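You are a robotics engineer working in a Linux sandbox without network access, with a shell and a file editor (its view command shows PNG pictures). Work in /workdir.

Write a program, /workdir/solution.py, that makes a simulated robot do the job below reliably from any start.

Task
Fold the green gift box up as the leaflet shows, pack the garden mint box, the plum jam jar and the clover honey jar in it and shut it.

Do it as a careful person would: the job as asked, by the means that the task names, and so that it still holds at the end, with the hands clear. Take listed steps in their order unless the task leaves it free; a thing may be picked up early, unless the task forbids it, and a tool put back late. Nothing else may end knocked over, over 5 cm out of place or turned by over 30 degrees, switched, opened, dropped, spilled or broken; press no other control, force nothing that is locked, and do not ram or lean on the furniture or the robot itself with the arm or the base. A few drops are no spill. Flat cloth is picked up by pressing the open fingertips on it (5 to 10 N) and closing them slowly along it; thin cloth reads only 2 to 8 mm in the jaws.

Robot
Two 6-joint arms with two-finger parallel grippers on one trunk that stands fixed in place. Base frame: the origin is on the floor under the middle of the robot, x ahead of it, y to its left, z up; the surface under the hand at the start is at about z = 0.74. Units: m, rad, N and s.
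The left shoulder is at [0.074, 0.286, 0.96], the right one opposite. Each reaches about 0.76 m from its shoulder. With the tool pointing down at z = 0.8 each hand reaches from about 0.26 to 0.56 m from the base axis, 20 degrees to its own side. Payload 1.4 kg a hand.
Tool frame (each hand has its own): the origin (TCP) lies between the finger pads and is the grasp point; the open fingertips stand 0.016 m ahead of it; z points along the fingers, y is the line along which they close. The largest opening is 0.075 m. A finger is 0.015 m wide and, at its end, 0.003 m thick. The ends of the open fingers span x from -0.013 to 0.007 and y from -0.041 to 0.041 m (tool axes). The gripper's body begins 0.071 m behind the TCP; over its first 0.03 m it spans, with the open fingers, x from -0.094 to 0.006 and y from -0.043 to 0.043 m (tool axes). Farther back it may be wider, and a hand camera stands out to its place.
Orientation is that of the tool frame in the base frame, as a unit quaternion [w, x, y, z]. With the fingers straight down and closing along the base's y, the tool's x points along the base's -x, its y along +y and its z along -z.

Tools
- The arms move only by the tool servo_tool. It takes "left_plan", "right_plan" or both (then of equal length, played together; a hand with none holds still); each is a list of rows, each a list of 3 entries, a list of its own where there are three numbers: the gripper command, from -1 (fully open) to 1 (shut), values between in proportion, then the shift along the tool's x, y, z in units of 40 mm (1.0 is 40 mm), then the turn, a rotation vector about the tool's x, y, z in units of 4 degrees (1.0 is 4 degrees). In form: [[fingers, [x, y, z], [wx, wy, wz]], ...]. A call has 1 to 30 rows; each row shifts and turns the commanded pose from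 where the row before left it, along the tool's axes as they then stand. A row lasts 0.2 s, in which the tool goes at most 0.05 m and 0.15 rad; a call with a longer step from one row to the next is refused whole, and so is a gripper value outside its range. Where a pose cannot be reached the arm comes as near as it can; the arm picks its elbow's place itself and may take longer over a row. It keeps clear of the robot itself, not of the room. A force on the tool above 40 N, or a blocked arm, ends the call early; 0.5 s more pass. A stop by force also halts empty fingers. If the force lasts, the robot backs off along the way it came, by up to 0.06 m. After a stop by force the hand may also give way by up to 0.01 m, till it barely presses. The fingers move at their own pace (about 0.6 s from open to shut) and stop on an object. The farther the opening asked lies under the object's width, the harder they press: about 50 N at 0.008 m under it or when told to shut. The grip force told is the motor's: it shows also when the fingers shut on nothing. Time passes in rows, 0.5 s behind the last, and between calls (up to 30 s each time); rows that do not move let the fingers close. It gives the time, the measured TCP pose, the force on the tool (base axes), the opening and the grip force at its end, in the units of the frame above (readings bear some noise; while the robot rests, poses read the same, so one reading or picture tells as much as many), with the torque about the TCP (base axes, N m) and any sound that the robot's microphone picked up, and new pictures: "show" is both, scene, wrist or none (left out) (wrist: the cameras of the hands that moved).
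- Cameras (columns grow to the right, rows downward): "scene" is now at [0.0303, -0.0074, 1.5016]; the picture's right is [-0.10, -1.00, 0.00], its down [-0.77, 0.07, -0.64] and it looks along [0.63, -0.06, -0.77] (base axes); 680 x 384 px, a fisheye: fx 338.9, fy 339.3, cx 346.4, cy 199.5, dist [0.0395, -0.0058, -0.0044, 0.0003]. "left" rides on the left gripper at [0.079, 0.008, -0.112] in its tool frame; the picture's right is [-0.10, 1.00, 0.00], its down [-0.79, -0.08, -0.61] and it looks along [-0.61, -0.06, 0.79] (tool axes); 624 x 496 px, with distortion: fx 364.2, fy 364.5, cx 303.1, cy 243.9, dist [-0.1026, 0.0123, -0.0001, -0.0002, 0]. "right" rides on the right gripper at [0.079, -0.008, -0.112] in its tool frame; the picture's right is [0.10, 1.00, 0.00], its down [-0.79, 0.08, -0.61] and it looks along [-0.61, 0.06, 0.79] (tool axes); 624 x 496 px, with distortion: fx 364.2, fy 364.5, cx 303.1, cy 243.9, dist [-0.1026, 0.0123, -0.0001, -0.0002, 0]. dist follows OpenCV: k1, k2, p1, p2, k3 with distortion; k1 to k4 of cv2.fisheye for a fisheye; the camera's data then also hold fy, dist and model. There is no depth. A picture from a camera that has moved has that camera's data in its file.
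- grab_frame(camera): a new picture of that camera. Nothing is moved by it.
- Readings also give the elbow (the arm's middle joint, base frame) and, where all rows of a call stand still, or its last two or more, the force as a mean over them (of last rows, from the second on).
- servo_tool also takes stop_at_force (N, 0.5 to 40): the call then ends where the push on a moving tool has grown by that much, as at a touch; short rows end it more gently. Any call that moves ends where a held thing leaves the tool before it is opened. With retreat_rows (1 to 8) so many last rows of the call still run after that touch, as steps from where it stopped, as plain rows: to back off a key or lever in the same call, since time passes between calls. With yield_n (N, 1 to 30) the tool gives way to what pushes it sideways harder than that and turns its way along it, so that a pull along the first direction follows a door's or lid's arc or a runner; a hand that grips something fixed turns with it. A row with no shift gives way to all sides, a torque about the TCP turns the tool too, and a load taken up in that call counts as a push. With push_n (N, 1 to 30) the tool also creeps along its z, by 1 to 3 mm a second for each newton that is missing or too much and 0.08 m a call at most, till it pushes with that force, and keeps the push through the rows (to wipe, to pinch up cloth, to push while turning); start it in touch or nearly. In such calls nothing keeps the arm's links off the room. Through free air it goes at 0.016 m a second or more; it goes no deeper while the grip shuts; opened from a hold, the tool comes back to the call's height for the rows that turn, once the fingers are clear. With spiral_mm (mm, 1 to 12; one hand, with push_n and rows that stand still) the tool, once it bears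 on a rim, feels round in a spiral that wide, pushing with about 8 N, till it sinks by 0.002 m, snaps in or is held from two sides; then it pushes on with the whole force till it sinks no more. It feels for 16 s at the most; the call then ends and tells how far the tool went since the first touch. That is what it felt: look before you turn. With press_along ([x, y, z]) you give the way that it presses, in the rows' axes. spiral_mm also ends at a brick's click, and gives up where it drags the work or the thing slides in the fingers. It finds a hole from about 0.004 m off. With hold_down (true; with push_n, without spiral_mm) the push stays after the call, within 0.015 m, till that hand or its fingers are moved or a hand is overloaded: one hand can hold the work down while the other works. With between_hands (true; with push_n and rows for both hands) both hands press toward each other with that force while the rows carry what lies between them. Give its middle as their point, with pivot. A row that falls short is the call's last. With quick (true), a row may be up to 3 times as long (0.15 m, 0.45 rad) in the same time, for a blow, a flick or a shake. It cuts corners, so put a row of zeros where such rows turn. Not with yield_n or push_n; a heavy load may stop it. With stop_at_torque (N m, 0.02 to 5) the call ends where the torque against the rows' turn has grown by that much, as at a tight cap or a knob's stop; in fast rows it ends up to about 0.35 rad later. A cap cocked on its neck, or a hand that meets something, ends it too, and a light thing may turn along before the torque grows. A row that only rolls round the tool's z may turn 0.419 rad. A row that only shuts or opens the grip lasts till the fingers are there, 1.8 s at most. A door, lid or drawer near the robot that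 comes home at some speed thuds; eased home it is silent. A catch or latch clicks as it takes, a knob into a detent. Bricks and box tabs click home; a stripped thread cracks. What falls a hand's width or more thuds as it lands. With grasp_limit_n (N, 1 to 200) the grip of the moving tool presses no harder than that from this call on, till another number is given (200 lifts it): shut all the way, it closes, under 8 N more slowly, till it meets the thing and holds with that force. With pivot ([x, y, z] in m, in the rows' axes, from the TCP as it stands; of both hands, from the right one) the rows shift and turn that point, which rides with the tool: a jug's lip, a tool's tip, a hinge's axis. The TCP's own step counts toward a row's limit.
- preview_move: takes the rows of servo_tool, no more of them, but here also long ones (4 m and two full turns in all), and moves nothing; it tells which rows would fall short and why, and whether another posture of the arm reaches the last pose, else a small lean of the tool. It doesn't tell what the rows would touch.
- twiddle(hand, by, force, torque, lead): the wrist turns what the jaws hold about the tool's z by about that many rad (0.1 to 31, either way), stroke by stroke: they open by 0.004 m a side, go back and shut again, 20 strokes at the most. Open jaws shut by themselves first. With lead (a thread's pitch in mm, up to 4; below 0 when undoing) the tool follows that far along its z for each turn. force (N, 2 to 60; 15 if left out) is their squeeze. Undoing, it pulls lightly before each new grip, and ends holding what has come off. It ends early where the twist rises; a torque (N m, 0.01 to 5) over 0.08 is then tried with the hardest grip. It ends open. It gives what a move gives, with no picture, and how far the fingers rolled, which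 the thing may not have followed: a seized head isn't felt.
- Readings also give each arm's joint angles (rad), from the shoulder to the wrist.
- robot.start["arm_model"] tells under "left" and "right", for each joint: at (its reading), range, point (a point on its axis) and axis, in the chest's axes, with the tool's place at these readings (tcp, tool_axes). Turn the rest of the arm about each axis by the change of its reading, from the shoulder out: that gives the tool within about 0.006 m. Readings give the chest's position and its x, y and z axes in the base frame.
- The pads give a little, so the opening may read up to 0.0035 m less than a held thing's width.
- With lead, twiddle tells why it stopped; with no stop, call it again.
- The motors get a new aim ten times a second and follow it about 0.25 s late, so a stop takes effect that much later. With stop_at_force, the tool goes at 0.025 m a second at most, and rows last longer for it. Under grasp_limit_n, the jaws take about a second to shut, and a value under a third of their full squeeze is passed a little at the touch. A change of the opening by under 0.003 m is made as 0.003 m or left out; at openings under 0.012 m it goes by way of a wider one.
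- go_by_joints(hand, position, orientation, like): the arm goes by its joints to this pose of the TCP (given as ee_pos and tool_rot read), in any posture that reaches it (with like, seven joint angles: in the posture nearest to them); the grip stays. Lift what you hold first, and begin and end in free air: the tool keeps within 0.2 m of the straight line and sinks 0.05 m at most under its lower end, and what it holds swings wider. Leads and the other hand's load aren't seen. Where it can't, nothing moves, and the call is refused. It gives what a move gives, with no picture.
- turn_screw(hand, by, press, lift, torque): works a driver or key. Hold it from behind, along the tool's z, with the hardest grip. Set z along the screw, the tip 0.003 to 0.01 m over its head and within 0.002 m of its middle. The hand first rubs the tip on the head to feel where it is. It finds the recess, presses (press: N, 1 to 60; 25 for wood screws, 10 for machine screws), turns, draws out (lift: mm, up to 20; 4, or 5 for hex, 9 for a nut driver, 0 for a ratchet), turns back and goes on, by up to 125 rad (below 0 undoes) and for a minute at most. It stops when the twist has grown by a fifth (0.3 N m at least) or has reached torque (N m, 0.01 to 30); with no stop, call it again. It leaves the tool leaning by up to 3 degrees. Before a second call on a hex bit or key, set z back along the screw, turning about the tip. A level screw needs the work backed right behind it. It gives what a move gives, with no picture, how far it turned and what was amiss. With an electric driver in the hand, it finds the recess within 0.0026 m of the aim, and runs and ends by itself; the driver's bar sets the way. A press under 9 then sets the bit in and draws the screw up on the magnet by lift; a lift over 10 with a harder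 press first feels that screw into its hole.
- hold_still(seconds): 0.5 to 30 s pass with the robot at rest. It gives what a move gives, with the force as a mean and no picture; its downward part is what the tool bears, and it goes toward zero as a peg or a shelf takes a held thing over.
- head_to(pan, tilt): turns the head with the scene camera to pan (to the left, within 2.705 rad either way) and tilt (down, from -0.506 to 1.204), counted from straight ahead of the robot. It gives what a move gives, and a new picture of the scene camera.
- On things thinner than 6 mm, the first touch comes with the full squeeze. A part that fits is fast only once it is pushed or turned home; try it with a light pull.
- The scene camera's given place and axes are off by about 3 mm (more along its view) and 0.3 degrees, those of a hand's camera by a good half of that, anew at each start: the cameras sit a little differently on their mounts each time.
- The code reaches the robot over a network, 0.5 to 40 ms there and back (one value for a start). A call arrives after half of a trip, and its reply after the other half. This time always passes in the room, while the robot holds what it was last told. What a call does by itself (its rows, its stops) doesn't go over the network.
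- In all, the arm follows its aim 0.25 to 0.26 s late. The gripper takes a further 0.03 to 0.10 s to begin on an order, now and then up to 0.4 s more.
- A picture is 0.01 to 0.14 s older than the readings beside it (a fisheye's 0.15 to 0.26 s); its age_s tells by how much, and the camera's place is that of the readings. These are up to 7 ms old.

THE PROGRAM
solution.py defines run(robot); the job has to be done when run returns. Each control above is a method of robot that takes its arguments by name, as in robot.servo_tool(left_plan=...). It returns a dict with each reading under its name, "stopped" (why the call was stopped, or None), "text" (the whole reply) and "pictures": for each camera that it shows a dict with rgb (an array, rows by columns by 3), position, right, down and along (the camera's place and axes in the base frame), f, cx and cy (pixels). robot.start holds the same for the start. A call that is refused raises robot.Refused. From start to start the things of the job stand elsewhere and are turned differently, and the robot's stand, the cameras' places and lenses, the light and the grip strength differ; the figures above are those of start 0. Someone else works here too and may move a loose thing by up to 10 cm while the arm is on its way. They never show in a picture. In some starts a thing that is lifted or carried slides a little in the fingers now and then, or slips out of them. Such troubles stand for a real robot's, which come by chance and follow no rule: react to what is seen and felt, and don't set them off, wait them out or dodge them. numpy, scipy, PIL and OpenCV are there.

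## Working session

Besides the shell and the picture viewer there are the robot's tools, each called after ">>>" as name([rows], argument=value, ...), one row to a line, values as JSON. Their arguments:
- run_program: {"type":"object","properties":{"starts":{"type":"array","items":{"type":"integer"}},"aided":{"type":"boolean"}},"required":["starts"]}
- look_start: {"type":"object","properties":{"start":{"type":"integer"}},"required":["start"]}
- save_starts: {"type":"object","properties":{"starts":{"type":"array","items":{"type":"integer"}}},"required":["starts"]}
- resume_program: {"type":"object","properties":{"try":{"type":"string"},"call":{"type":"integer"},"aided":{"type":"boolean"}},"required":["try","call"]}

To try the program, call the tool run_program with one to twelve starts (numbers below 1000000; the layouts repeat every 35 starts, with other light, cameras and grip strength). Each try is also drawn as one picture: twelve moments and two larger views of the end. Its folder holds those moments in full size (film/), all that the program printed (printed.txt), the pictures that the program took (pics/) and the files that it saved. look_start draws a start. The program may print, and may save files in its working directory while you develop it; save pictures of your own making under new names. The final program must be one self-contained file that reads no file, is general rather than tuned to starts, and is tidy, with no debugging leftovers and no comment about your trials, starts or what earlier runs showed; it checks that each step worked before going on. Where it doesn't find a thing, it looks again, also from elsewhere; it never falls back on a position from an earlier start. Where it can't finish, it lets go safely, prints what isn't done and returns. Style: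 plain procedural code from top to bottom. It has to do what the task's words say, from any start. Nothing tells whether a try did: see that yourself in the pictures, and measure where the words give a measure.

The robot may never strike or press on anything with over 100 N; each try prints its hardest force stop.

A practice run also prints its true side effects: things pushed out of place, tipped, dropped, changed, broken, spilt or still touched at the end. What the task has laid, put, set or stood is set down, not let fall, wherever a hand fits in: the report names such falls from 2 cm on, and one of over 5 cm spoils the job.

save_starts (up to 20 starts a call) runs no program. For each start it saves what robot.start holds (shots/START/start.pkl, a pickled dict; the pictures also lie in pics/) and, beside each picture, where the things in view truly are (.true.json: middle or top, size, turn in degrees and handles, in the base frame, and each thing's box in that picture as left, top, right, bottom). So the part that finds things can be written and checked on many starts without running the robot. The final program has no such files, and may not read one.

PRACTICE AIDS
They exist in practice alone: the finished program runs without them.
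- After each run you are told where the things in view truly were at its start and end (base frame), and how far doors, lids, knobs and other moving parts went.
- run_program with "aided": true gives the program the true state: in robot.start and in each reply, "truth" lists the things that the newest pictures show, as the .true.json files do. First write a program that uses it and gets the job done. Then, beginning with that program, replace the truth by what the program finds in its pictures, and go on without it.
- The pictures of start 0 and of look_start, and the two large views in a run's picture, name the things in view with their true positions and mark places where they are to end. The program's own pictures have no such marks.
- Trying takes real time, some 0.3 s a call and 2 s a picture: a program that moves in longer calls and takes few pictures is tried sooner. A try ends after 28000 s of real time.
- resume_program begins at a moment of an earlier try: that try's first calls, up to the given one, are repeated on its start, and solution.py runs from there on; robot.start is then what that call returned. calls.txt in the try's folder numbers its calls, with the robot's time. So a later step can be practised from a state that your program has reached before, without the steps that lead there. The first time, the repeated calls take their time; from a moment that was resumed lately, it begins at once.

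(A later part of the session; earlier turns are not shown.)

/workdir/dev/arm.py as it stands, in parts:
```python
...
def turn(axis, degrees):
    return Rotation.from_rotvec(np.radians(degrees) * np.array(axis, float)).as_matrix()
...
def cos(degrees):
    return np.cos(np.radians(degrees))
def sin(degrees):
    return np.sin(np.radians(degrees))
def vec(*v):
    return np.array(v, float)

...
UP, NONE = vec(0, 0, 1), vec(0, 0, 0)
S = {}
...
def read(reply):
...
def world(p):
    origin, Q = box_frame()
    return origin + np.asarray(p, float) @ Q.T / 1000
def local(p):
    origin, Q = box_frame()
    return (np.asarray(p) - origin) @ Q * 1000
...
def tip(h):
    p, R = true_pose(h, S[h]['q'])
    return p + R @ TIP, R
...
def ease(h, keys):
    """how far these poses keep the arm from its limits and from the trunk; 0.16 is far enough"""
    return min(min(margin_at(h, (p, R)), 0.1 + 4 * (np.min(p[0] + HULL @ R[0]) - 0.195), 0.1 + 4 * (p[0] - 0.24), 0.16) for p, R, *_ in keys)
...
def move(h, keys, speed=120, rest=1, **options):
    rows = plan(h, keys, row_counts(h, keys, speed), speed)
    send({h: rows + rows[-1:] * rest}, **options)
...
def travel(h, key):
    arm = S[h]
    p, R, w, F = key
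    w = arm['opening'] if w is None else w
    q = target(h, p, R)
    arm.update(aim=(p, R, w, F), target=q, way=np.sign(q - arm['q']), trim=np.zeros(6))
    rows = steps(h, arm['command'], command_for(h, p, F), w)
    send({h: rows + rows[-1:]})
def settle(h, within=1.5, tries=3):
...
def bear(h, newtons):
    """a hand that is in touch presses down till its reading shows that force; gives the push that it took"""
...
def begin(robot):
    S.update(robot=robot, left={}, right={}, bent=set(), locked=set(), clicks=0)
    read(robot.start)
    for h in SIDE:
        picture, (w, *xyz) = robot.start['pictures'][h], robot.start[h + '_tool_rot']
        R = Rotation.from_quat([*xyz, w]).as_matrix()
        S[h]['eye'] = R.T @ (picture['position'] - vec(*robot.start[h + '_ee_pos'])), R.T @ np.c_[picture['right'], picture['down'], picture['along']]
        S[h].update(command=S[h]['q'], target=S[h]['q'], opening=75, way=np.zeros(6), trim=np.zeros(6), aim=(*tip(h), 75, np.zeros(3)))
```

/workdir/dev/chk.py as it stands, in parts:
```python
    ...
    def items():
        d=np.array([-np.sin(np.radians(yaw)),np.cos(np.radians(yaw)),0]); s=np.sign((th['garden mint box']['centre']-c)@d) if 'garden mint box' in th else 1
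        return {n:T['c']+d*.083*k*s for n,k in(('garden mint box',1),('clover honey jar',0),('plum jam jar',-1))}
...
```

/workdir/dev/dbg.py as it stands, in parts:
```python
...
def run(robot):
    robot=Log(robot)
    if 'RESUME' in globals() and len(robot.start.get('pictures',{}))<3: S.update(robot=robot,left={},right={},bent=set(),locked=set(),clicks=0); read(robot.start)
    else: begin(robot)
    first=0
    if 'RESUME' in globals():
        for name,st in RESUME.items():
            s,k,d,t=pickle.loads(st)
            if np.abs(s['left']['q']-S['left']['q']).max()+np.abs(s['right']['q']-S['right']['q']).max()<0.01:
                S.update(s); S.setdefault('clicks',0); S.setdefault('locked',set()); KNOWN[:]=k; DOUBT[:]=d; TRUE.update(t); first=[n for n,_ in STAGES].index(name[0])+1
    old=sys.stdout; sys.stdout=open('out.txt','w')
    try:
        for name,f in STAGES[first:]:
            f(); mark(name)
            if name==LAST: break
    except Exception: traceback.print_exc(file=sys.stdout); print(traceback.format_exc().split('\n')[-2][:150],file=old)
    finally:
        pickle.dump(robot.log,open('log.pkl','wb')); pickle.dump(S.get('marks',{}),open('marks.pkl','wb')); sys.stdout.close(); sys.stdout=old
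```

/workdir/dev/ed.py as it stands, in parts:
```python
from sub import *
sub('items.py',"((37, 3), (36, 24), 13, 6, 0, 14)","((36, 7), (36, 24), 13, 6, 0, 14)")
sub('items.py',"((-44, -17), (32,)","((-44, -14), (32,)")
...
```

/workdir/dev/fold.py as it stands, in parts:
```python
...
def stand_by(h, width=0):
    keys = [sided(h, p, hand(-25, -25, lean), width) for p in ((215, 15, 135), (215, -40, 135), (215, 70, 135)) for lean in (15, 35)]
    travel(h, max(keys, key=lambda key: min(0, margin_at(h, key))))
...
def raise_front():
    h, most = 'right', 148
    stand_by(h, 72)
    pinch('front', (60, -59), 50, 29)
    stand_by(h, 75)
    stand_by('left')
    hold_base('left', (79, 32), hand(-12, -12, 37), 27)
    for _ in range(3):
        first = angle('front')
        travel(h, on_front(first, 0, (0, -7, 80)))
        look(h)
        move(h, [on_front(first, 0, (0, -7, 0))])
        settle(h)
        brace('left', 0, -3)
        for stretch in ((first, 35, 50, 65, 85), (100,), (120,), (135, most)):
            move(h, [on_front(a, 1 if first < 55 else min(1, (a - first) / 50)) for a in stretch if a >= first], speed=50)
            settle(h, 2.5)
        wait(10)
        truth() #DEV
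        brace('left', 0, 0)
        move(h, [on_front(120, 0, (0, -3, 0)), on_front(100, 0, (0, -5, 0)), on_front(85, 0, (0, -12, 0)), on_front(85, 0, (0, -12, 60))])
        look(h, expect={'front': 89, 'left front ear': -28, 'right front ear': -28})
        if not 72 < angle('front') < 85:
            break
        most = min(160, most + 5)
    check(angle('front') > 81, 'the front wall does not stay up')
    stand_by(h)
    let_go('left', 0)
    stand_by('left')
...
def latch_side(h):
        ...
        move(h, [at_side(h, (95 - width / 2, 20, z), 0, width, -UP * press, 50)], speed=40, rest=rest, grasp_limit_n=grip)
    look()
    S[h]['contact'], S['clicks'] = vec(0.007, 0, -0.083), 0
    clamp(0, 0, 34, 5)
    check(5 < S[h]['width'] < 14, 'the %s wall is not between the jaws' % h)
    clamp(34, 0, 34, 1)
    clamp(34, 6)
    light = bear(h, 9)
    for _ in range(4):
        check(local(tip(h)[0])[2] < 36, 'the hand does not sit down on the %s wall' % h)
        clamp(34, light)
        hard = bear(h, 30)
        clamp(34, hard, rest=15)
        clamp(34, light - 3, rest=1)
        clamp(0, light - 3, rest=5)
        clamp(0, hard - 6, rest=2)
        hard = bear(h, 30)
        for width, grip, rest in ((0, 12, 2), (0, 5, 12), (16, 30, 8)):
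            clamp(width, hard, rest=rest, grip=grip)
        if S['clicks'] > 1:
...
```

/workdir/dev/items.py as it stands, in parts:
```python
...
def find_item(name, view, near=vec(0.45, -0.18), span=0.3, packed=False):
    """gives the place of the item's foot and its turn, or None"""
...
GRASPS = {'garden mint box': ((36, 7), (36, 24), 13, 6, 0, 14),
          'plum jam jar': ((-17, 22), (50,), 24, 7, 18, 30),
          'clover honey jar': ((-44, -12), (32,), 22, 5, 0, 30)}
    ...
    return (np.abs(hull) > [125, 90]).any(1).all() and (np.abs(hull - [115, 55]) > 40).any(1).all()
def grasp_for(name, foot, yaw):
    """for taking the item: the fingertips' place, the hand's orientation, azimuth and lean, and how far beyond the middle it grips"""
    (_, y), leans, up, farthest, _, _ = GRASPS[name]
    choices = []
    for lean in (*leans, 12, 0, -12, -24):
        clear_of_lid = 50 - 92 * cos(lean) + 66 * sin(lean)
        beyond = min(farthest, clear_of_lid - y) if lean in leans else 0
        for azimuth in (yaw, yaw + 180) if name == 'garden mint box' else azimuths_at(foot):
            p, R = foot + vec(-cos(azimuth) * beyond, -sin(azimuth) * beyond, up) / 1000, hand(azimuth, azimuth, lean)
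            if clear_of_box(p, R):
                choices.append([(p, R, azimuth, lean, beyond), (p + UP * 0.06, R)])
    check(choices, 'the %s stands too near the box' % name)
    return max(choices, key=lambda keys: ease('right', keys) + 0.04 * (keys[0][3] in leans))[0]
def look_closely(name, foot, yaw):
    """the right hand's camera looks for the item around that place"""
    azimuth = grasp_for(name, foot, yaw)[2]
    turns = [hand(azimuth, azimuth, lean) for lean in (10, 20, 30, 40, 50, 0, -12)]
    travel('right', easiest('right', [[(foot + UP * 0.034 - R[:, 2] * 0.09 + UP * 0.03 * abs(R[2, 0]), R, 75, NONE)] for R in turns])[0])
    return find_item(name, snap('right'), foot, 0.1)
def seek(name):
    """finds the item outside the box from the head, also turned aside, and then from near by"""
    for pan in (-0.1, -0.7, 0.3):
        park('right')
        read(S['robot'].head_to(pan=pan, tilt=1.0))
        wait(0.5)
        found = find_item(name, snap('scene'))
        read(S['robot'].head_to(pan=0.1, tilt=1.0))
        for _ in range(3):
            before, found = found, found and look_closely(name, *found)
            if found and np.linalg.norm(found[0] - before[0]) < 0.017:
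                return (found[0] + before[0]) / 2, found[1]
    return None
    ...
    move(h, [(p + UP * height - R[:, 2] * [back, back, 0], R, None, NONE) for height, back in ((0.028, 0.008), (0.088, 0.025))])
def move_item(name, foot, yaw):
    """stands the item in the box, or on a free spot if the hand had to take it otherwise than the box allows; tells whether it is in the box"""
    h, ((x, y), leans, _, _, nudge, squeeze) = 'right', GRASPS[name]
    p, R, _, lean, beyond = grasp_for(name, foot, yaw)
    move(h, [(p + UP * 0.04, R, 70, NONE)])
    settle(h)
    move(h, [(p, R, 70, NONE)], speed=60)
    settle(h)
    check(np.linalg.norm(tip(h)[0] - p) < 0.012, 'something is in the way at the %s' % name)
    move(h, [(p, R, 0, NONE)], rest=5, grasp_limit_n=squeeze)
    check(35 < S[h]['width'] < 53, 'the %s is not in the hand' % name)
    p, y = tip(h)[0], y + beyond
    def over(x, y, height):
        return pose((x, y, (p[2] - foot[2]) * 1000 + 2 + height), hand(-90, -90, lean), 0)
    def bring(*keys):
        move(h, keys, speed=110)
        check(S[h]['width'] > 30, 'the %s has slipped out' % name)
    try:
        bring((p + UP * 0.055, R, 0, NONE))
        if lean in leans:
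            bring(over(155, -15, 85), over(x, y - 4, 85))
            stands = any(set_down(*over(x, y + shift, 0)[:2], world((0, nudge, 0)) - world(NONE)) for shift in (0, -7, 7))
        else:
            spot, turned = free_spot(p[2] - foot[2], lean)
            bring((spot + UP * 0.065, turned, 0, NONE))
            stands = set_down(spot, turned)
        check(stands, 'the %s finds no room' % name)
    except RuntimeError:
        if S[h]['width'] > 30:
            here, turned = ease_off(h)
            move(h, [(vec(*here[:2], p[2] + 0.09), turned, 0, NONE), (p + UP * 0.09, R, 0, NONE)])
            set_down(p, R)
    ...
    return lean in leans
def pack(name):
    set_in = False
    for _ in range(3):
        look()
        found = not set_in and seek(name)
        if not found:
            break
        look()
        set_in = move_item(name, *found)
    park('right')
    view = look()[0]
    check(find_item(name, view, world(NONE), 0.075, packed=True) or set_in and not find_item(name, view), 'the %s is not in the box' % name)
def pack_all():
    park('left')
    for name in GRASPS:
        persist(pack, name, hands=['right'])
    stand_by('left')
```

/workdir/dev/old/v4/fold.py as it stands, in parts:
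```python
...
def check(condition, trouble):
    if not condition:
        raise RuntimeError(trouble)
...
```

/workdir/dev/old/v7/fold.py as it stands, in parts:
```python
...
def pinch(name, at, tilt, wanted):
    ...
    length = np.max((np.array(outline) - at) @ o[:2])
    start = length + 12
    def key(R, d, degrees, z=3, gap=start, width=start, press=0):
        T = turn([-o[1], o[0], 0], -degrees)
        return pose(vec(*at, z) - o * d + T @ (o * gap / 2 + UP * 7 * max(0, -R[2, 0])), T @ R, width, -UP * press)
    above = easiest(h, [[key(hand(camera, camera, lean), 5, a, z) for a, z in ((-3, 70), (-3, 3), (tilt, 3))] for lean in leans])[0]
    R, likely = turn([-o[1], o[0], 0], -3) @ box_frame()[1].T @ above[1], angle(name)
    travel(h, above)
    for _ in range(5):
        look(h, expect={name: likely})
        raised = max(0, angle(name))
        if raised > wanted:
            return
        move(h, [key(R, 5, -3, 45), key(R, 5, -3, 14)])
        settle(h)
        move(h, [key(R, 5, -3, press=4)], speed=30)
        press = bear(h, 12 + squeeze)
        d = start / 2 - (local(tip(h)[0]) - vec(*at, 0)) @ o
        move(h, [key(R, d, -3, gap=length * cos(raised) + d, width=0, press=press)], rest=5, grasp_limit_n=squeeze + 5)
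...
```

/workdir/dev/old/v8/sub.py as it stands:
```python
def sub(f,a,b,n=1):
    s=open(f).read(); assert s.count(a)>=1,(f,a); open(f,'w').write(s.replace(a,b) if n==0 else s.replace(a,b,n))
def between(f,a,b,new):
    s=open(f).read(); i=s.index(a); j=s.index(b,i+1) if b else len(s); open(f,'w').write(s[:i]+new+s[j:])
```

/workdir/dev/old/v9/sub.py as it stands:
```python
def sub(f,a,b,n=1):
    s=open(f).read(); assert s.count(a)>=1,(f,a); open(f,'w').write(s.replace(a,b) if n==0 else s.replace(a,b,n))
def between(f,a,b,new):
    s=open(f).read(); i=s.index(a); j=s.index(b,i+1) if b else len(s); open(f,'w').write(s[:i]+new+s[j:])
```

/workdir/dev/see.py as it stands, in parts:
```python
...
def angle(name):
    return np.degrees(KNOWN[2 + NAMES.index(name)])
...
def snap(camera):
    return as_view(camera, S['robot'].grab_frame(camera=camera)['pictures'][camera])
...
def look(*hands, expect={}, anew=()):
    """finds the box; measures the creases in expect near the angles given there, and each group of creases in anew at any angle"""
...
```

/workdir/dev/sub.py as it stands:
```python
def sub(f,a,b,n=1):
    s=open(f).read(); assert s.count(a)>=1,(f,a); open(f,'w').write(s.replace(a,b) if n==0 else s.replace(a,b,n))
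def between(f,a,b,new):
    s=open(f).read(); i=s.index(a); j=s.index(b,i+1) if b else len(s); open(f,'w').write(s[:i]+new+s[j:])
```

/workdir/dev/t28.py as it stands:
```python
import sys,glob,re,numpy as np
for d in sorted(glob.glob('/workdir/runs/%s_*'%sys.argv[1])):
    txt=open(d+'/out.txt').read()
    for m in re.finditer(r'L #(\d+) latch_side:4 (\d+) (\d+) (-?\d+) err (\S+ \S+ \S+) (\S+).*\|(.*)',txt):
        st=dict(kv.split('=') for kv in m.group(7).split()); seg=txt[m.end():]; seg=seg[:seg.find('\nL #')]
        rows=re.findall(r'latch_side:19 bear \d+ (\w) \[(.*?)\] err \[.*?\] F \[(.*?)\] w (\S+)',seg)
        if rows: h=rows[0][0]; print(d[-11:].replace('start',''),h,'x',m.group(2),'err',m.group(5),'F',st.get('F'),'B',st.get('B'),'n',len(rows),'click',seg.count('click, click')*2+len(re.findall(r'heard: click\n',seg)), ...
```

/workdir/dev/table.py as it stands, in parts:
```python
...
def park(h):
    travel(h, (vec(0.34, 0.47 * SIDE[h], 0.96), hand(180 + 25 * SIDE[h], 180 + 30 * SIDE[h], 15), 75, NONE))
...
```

```bash
cd /workdir/dev && python3 - <<'E'
from sub import *
sub('fold.py',"""    for _ in range(4):
        check(local(tip(h)[0])[2] < 36""","""    for newtons in (30, 35, 35):
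        check(local(tip(h)[0])[2] < 36""")
sub('fold.py',"hard = bear(h, 30)","hard = bear(h, newtons)",0)
sub('fold.py',"""    h, most = 'right', 148
    stand_by(h, 72)""","""    h, most = 'right', 150
    stand_by(h, 72)""")
sub('fold.py',"""        if not 72 < angle('front') < 85:
            break
        most = min(160, most + 5)
""","""        if not 72 < angle('front') < 84:
            break
""")
E
cp /workdir/runs/088_start7/marks.pkl /tmp/m.pkl; ./mk right fears 088_start7; W=130 ./lk 088_start7 595 630 'latch_side|clamp' | head -16
```

```text
resume 088_start7 505
 m #596 clamp:1 r [94 21.2 33.1] err [-1 -3 -6] F [-2 1 -1] w 34.4 0.5
 m #598 clamp:1 r [92 21.5 23.6] err [-3 -3 2] F [2 -7 13] w 34.6 1.1
 m #600 latch_side:10 r [91.8 21.7 24.1] err [-3 -3 3] F [2 -5 7] w 34.6 1.0
 m #600 latch_side:10 bear 2 r [91.8 21.7 24.1] err [-3 -3 3] F [2 -5 7] w 34.6 1.0
 m #602 clamp:1 r [91.8 21.7 24.1] err [-3 -3 3] F [1 -4 5] w 34.4 1.2
 m #604 latch_side:14 r [90.7 20.4 20.5] err [-4 -4 -1] F [-1 -4 16] w 34.2 0.1
 m #606 latch_side:14 r [92.6 14.8 10.3] err [-2 -10 -11] F [1 -6 29] w 34.6 0.8
 m #606 latch_side:14 bear 30 r [92.6 14.8 10.3] err [-2 -10 -11] F [1 -6 29] w 34.6 0.8
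 m #608 clamp:1 r [92.4 15.2 10.6] err [-3 -9 -11] F [1 -6 29] w 34.6 1.1
 m #610 clamp:1 r [90.4 24.3 25.2] err [-5 -0 4] F [1 -2 2] w 34.4 0.4
 m #612 clamp:1 r [95 24.6 25.5] err [0 0 4] F [2 -2 1] w 8.4 55.1
 m #614 clamp:1 r [95.5 21.9 19.3] err [0 -3 -2] F [2 -6 25] w 8.4 55.1
 m #616 latch_side:19 r [97 18.1 12.6] err [2 -6 -9] F [2 -5 28] w 8.4 55.3
 m #616 latch_side:19 bear 28 r [97 18.1 12.6] err [2 -6 -9] F [2 -5 28] w 8.4 55.3
 m #618 clamp:1 r [98.2 17.5 11.4] err [3 -7 -10] F [-0 -5 28] w 8.9 14.3
 m #620 clamp:1 r [97.9 17.8 11.7] err [3 -7 -10] F [-0 -5 28] w 9.1 7.2
```

```bash
cd /workdir/dev && python3 - <<'E'
from sub import *
sub('items.py',"def grasp_for(name, foot, yaw):",'''def in_the_way(p, azimuth):
    """the gift nearby that the open fingers would meet at this place, if any"""
    for name, (foot, yaw) in S['nearby'].items():
        for along in (-0.018, 0, 0.018) if name == 'garden mint box' else (0,):
            u, v, _ = (foot + vec(cos(yaw), sin(yaw), 0) * along - p) @ turn(UP, azimuth) * 1000
            if np.hypot(max(abs(u + 5) - 35, 0), abs(v) - 36.5) < 29:
                return name
    return None
def grasp_for(name, foot, yaw):''')
between('items.py',"                choices.append([(p, R, azimuth, lean, beyond)","def look_closely","""                merit = ease('right', [(p, R), (p + UP * 0.06, R)]) + 0.04 * (lean in leans) - 0.2 * bool(in_the_way(p, azimuth))
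                choices.append((merit, p, R, azimuth, lean, beyond))
    check(choices, 'the %s stands too near the box' % name)
    return max(choices, key=lambda choice: choice[0])[1:]
""")
sub('items.py',"""        found = find_item(name, snap('scene'))
        read(S['robot'].head_to(pan=0.1, tilt=1.0))
""","""        view = snap('scene')
        found = find_item(name, view)
        places = {rest: find_item(rest, view, found[0], 0.09) for rest in GRASPS if found and rest not in S['packed'] | {name}}
        S['nearby'] = {rest: place for rest, place in places.items() if place}
        read(S['robot'].head_to(pan=0.1, tilt=1.0))
""")
between('items.py',"def move_item(name, foot, yaw):","    move(h, [(p, R, 0, NONE)], rest=5, grasp_limit_n=squeeze)",'''def move_item(name, foot, yaw, aside=False):
    """stands the item in the box, or else on a free spot, as when the hand had to take it otherwise than the box allows; tells whether it is in the box"""
    h, ((x, y), leans, _, _, nudge, squeeze) = 'right', GRASPS[name]
    p, R, _, lean, beyond = grasp_for(name, foot, yaw)
    into_box = lean in leans and not aside
    travel(h, (p + UP * 0.075, R, 70, NONE))
    move(h, [(p + UP * 0.04, R, 70, NONE)])
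    settle(h)
    seen = find_item(name, snap(h), foot, 0.06)
    move(h, [(p, R, 70, NONE)], speed=50)
    check(tip(h)[0][2] - p[2] < 0.006, 'something is in the way at the %s' % name)
    settle(h)
''')
sub('items.py',"""        if lean in leans:
            bring(over(155""","""        if into_box:
            bring(over(155""")
sub('items.py',"""    if lean in leans:
        move(h, [over(170, -20, 90)[:2] + (None, NONE)])
    return lean in leans
""","""    if into_box:
        move(h, [over(170, -20, 90)[:2] + (None, NONE)])
    return into_box
""")
between('items.py',"def pack(name):","def pack_all",'''def pack(name):
    set_in = False
    for _ in range(4):
        look()
        found = not set_in and seek(name)
        if not found:
            break
        look()
        p, _, azimuth, _, _ = grasp_for(name, *found)
        neighbour = in_the_way(p, azimuth)
        if not neighbour:
            set_in = move_item(name, *found)
        elif found := seek(neighbour):
            move_item(neighbour, *found, aside=True)
    park('right')
    view = look()[0]
    check(find_item(name, view, world(NONE), 0.075, packed=True) or set_in and not find_item(name, view), 'the %s is not in the box' % name)
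    S['packed'].add(name)
''')
sub('arm.py',"locked=set(), clicks=0)","locked=set(), packed=set(), clicks=0)")
sub('dbg.py',"S.setdefault('locked',set());","S.setdefault('locked',set()); S.setdefault('packed',set());")
E
python3 -V; ./mk pack left 088_start5 088_start17 088_start22
```

```text
Python 3.13.15
resume 088_start5 754
resume 088_start17 740
resume 088_start22 763
```

>>> resume_program(try="088_start5", call=754, aided=true)

```text
start 5: the program ran to its end; ended at 1117 s after 201 calls; force stops 0; side effects: none; picture: runs/089_start5/film.png
truly, at the start (base frame, m): green gift box middle [0.359, 0.138, 0.741], turned -82.0 degrees; garden mint box middle [0.359, -0.195, 0.758], turned 62.0 degrees; green gift box inside top [0.363, 0.138, 0.743], turned -82.0 degrees; plum jam jar middle [0.505, -0.274, 0.764], turned 62.0 degrees; clover honey jar middle [0.432, -0.234, 0.764], turned 62.0 degrees; green gift box front wall middle [0.27, 0.125, 0.741], turned to 0.0 degrees (shut 90.0, open 0.0); green gift box right front ear middle [0.288, 0.005, 0.741], turned to -0.0 degrees (shut 90.0, open 0.0); green gift box right outer wall middle [0.378, 0.009, 0.741], turned to -0.0 degrees (shut 90.0, open 0.0); green gift box right wall top middle [0.383, -0.026, 0.741], turned to 0.0 degrees (shut 90.0, open 0.0); green gift box back wall middle [0.449, 0.151, 0.741], turned to -0.0 degrees (shut 90.0, open 0.0); preserves tray middle [0.43, -0.233, 0.745], turned 62.0 degrees; green gift box right back ear middle [0.465, 0.03, 0.741], turned to 0.0 degrees (shut 90.0, open 0.0); green gift box right inner wall middle [0.388, -0.06, 0.741], turned to 0.0 degrees (shut 90.0, open 0.0); green gift box left front ear middle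 [0.253, 0.245, 0.741], turned to -0.0 degrees (shut 90.0, open 0.0); green gift box left outer wall middle [0.34, 0.266, 0.741], turned to -0.0 degrees (shut 90.0, open 0.0); green gift box left back ear middle [0.43, 0.27, 0.741], turned to 0.0 degrees (shut 90.0, open 0.0)
truly, at the end (base frame, m): green gift box middle [0.393, 0.118, 0.741], turned -82.0 degrees; garden mint box middle [0.393, 0.08, 0.756], turned 7.0 degrees; green gift box inside top [0.397, 0.118, 0.743], turned -82.0 degrees; plum jam jar middle [0.425, 0.14, 0.762], turned 67.0 degrees; clover honey jar middle [0.373, 0.156, 0.762], turned 105.0 degrees; green gift box left lid wing middle [0.437, 0.236, 0.863], turned to 1.5 degrees (shut 90.0, open 0.0); green gift box left wall top middle [0.379, 0.212, 0.805], turned to 89.5 degrees (shut 90.0, open 0.0); green gift box left outer wall middle [0.379, 0.215, 0.773], turned to 89.6 degrees (shut 90.0, open 0.0); green gift box left back ear middle [0.412, 0.217, 0.772], turned to 89.5 degrees (shut 90.0, open 0.0); green gift box left inner wall middle [0.38, 0.208, 0.774], turned to 89.9 degrees (shut 90.0, open 0.0); green gift box left front ear middle [0.346, 0.207, 0.772], turned to 89.5 degrees (shut 90.0, open 0.0); green gift box lid middle [0.454, 0.127, 0.862], turned to -1.1 degrees (shut 90.0, open 0.0); green gift box tuck flap middle [0.457, 0.127, 0.947], turned to -1.2 degrees (shut 90.0, open 0.0); green gift box back wall middle [0.452, 0.126, 0.773], turned to 89.4 degrees (shut 90.0, open 0.0); green gift box front wall middle [0.334, 0.109, 0.773], turned to 89.4 degrees (shut 90.0, open 0.0); green gift box right wall top middle [0.407, 0.024, 0.805], turned to 87.7 degrees (shut 90.0, open 0.0)
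truly, parts that move: green gift box front wall turns from 90 (shut) to 0 (open) degrees: 0 at the start, 0 to 143.9 on the way, 89.4 at the end; green gift box right front ear turns from 90 (shut) to 0 (open) degrees: -0 at the start, -20.5 to 156 on the way, 89.5 at the end; green gift box right outer wall turns from 90 (shut) to 0 (open) degrees: -0 at the start, -0.1 to 90.5 on the way, 89.6 at the end; green gift box right wall top turns from 90 (shut) to 0 (open) degrees: 0 at the start, -2 to 90.3 on the way, 87.7 at the end; green gift box back wall turns from 90 (shut) to 0 (open) degrees: -0 at the start, -0.2 to 91.2 on the way, 89.4 at the end; green gift box right back ear turns from 90 (shut) to 0 (open) degrees: 0 at the start, 0 to 149.1 on the way, 89.5 at the end; green gift box right inner wall turns from 90 (shut) to 0 (open) degrees: 0 at the start, 0 to 139.7 on the way, 91.6 at the end; green gift box left front ear turns from 90 (shut) to 0 (open) degrees: -0 at the start, -20.5 to 154.6 on the way, 89.5 at the end
```

```bash
cd /workdir/dev && W=130 ./lk 089_start5 0 300 '^item|^!|^Try|move_item:(9|1[0-2]) r' | grep -v None.true | head -50
```

```text
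item #8 garde s 1.11 ('err', ([2., 3]), -2) true [0.356, -0.199, 0.758] 0
item #8 clove s 0.67 ('err', ([-1., 1]), '') true [0.428, -0.241, 0.764] 0
item #12 garde r 1.18 ('err', ([0., 7]), -2) true [0.356, -0.199, 0.758] 0
item #18 garde r 1.15 ('err', ([0., 5]), -2) true [0.381, -0.216, 0.758] 0
Trying again, as something is in the way at the garden mint box
item #37 garde s 1.13 ('err', ([1., 3]), -3) true [0.387, -0.214, 0.758] 0
item #37 clove s 0.67 ('err', ([-1., 0]), '') true [0.429, -0.24, 0.764] 0
item #41 garde r 1.17 ('err', ([-1., 7]), -1) true [0.387, -0.214, 0.758] 0
item #47 clove s 0.65 ('err', ([-1., 0]), '') true [0.429, -0.24, 0.764] 0
item #47 garde s 1.12 ('err', ([1., 3]), -3) true [0.387, -0.214, 0.758] 0
item #47 plum s 0.84 ('err', ([1., 2]), '') true [0.5, -0.282, 0.764] 0
item #51 clove r 0.79 ('err', ([-2., -1]), '') true [0.429, -0.24, 0.764] 0
item #56 clove r 0.28 ('err', ([1., 1]), '') true [0.429, -0.24, 0.764] 0
item #77 garde s 1.08 ('err', ([2., 4]), -3) true [0.387, -0.214, 0.758] 0
item #77 clove s 0.45 ('err', ([1., 2]), '') true [0.452, -0.129, 0.759] 0
item #81 garde r 1.17 ('err', ([-1., 7]), -1) true [0.387, -0.214, 0.758] 0
item #87 garde r 1.00 ('err', ([-2., 4]), -1) true [0.387, -0.214, 0.758] 0
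item #113 garde s 1.17 ('err', ([0., 2]), -3) true [40 -7 16] 0
item #119 plum s 0.80 ('err', ([1., 1]), '') true [0.5, -0.282, 0.764] 0
item #123 plum r 0.93 ('err', ([1., 1]), '') true [0.5, -0.282, 0.764] 0
item #129 plum r 0.38 ('err', ([7., 1]), '') true [0.5, -0.282, 0.764] 0
item #152 plum s 0.87 ('err', ([-1., 4]), '') true [-14 33 22] 0
item #158 clove s 0.46 ('err', ([0., 2]), '') true [0.452, -0.129, 0.759] 0
item #162 clove r 0.50 ('err', ([-1., 2]), '') true [0.452, -0.129, 0.759] 0
item #199 clove s 0.56 ('err', ([-4., 3]), '') true [-37 -16 22] 0
```

```bash
cd /workdir/dev && python3 - <<'E'
from sub import *
sub('items.py',"""    seen = find_item(name, snap(h), foot, 0.06)
""","""    seen = find_item(name, snap(h), foot, 0.06)
    if seen and np.linalg.norm(seen[0] - foot) > 0.015 and np.linalg.norm(S.get('doubted', NONE) - foot) > 0.01:
        S['doubted'] = foot
        move(h, [(p + UP * 0.09, R, 70, NONE)])
        return False
""")
sub('items.py',"""            bring(over(155, -15, 85), over(x, y - 4, 85))
""","""            bring(over(155, -15, 85), over(x, y - 4, 85))
            look()
            bring(over(x, y - 4, 85))
""")
sub('items.py',"    for _ in range(4):\n        look()\n        found = not","    for _ in range(5):\n        look()\n        found = not")
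E
./mk right fears 088_start7
```

```text
resume 088_start7 505
```

>>> resume_program(try="088_start7", call=505, aided=true)

```text
start 7: the program ran to its end; ended at 736 s after 119 calls; force stops 0; side effects: gift tray was pushed out of place; picture: runs/090_start7/film.png
truly, at the start (base frame, m): green gift box middle [0.343, 0.3, 0.741], turned -101.0 degrees; garden mint box middle [0.371, -0.236, 0.758], turned -172.0 degrees; green gift box inside top [0.346, 0.299, 0.743], turned -101.0 degrees; plum jam jar middle [0.348, -0.072, 0.764], turned -172.0 degrees; clover honey jar middle [0.36, -0.154, 0.764], turned -172.0 degrees; green gift box right inner wall middle [0.305, 0.104, 0.741], turned to 0.0 degrees (shut 90.0, open 0.0); green gift box right outer wall middle [0.318, 0.172, 0.741], turned to -0.0 degrees (shut 90.0, open 0.0); green gift box right front ear middle [0.232, 0.198, 0.741], turned to -0.0 degrees (shut 90.0, open 0.0); preserves tray middle [0.36, -0.156, 0.745], turned -172.0 degrees; green gift box right wall top middle [0.311, 0.138, 0.741], turned to 0.0 degrees (shut 90.0, open 0.0); green gift box front wall middle [0.254, 0.317, 0.741], turned to 0.0 degrees (shut 90.0, open 0.0); green gift box right back ear middle [0.407, 0.164, 0.741], turned to 0.0 degrees (shut 90.0, open 0.0); green gift box back wall middle [0.432, 0.283, 0.741], turned to -0.0 degrees (shut 90.0, open 0.0); green gift box right lid wing middle [0.498, 0.157, 0.741], turned to 0.0 degrees (shut 90.0, open 0.0); green gift box left front ear middle [0.278, 0.436, 0.741], turned to -0.0 degrees (shut 90.0, open 0.0); green gift box left outer wall middle [0.367, 0.428, 0.741], turned to -0.0 degrees (shut 90.0, open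 0.0)
truly, at the end (base frame, m): green gift box middle [0.338, 0.161, 0.741], turned -66.0 degrees; garden mint box middle [0.376, -0.353, 0.758], turned -175.0 degrees; green gift box inside top [0.342, 0.162, 0.743], turned -66.0 degrees; plum jam jar middle [0.36, -0.188, 0.764], turned -175.0 degrees; clover honey jar middle [0.368, -0.27, 0.764], turned -175.0 degrees; green gift box left lid wing middle [0.342, 0.283, 0.863], turned to 7.3 degrees (shut 90.0, open 0.0); green gift box right lid wing middle [0.435, 0.083, 0.863], turned to -1.0 degrees (shut 90.0, open 0.0); green gift box left inner wall middle [0.259, 0.34, 0.755], turned to 25.4 degrees (shut 90.0, open 0.0); green gift box right wall top middle [0.376, 0.074, 0.805], turned to 89.3 degrees (shut 90.0, open 0.0); green gift box left wall top middle [0.271, 0.311, 0.742], turned to -0.3 degrees (shut 90.0, open 0.0); green gift box right outer wall middle [0.378, 0.071, 0.773], turned to 89.6 degrees (shut 90.0, open 0.0); green gift box left back ear middle [0.328, 0.262, 0.771], turned to 86.6 degrees (shut 90.0, open 0.0); green gift box right inner wall middle [0.375, 0.077, 0.774], turned to 90.1 degrees (shut 90.0, open 0.0); green gift box left outer wall middle [0.285, 0.28, 0.742], turned to 0.3 degrees (shut 90.0, open 0.0); green gift box right front ear middle [0.346, 0.06, 0.773], turned to 89.5 degrees (shut 90.0, open 0.0); green gift box left front ear middle [0.267, 0.237, 0.773], turned to 83.4 degrees (shut 90.0, open 0.0)
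truly, parts that move: green gift box right inner wall turns from 90 (shut) to 0 (open) degrees: 0 at the start, 0 to 138.1 on the way, 90.1 at the end; green gift box right outer wall turns from 90 (shut) to 0 (open) degrees: -0 at the start, -0 to 90.2 on the way, 89.6 at the end; green gift box right front ear turns from 90 (shut) to 0 (open) degrees: -0 at the start, -27.9 to 154.2 on the way, 89.5 at the end; green gift box right wall top turns from 90 (shut) to 0 (open) degrees: 0 at the start, -0.4 to 89.3 on the way, 89.3 at the end; green gift box front wall turns from 90 (shut) to 0 (open) degrees: 0 at the start, 0 to 146.6 on the way, 88 at the end; green gift box right back ear turns from 90 (shut) to 0 (open) degrees: 0 at the start, 0 to 149.4 on the way, 89.5 at the end; green gift box back wall turns from 90 (shut) to 0 (open) degrees: -0 at the start, -0.3 to 91.2 on the way, 90.9 at the end; green gift box right lid wing turns from 90 (shut) to 0 (open) degrees: 0 at the start, -4 to 0.2 on the way, -1 at the end
```

```bash
cd /workdir/dev && W=110 ./lk 090_start7 80 130 'latch_side:1[49] bear|^!|^L|^Try'; python3 t28.py 090
```

```text
 m #91 latch_side:14 bear 29 r [91.9 12.9 8.1] err [-3 -12 -13] F [0 -7 30] w 34.3 0.5
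 m #101 latch_side:19 bear 28 r [97.1 17.2 12.3] err [2 -7 -9] F [1 -4 29] w 8.5 55.3
! #105 clamp:1 heard: click, click
L #119 fold_back_and_right:9 341 162 -66 err 3 1 0 298/10,109/8 B 90(90) lid 2(0) lw 6(7) | ri=90 ro=44 rfe=90
/090_7 r x 350 err 3 2 0 F 86 B 90 n 1 click 2 [97 17 12] F[ 1 -4 29] w8.5
```

```bash
cd /workdir/dev && ./mk tidy && mkdir -p old/v10 && cp *.py old/v10/
```

```text
(no output)
```

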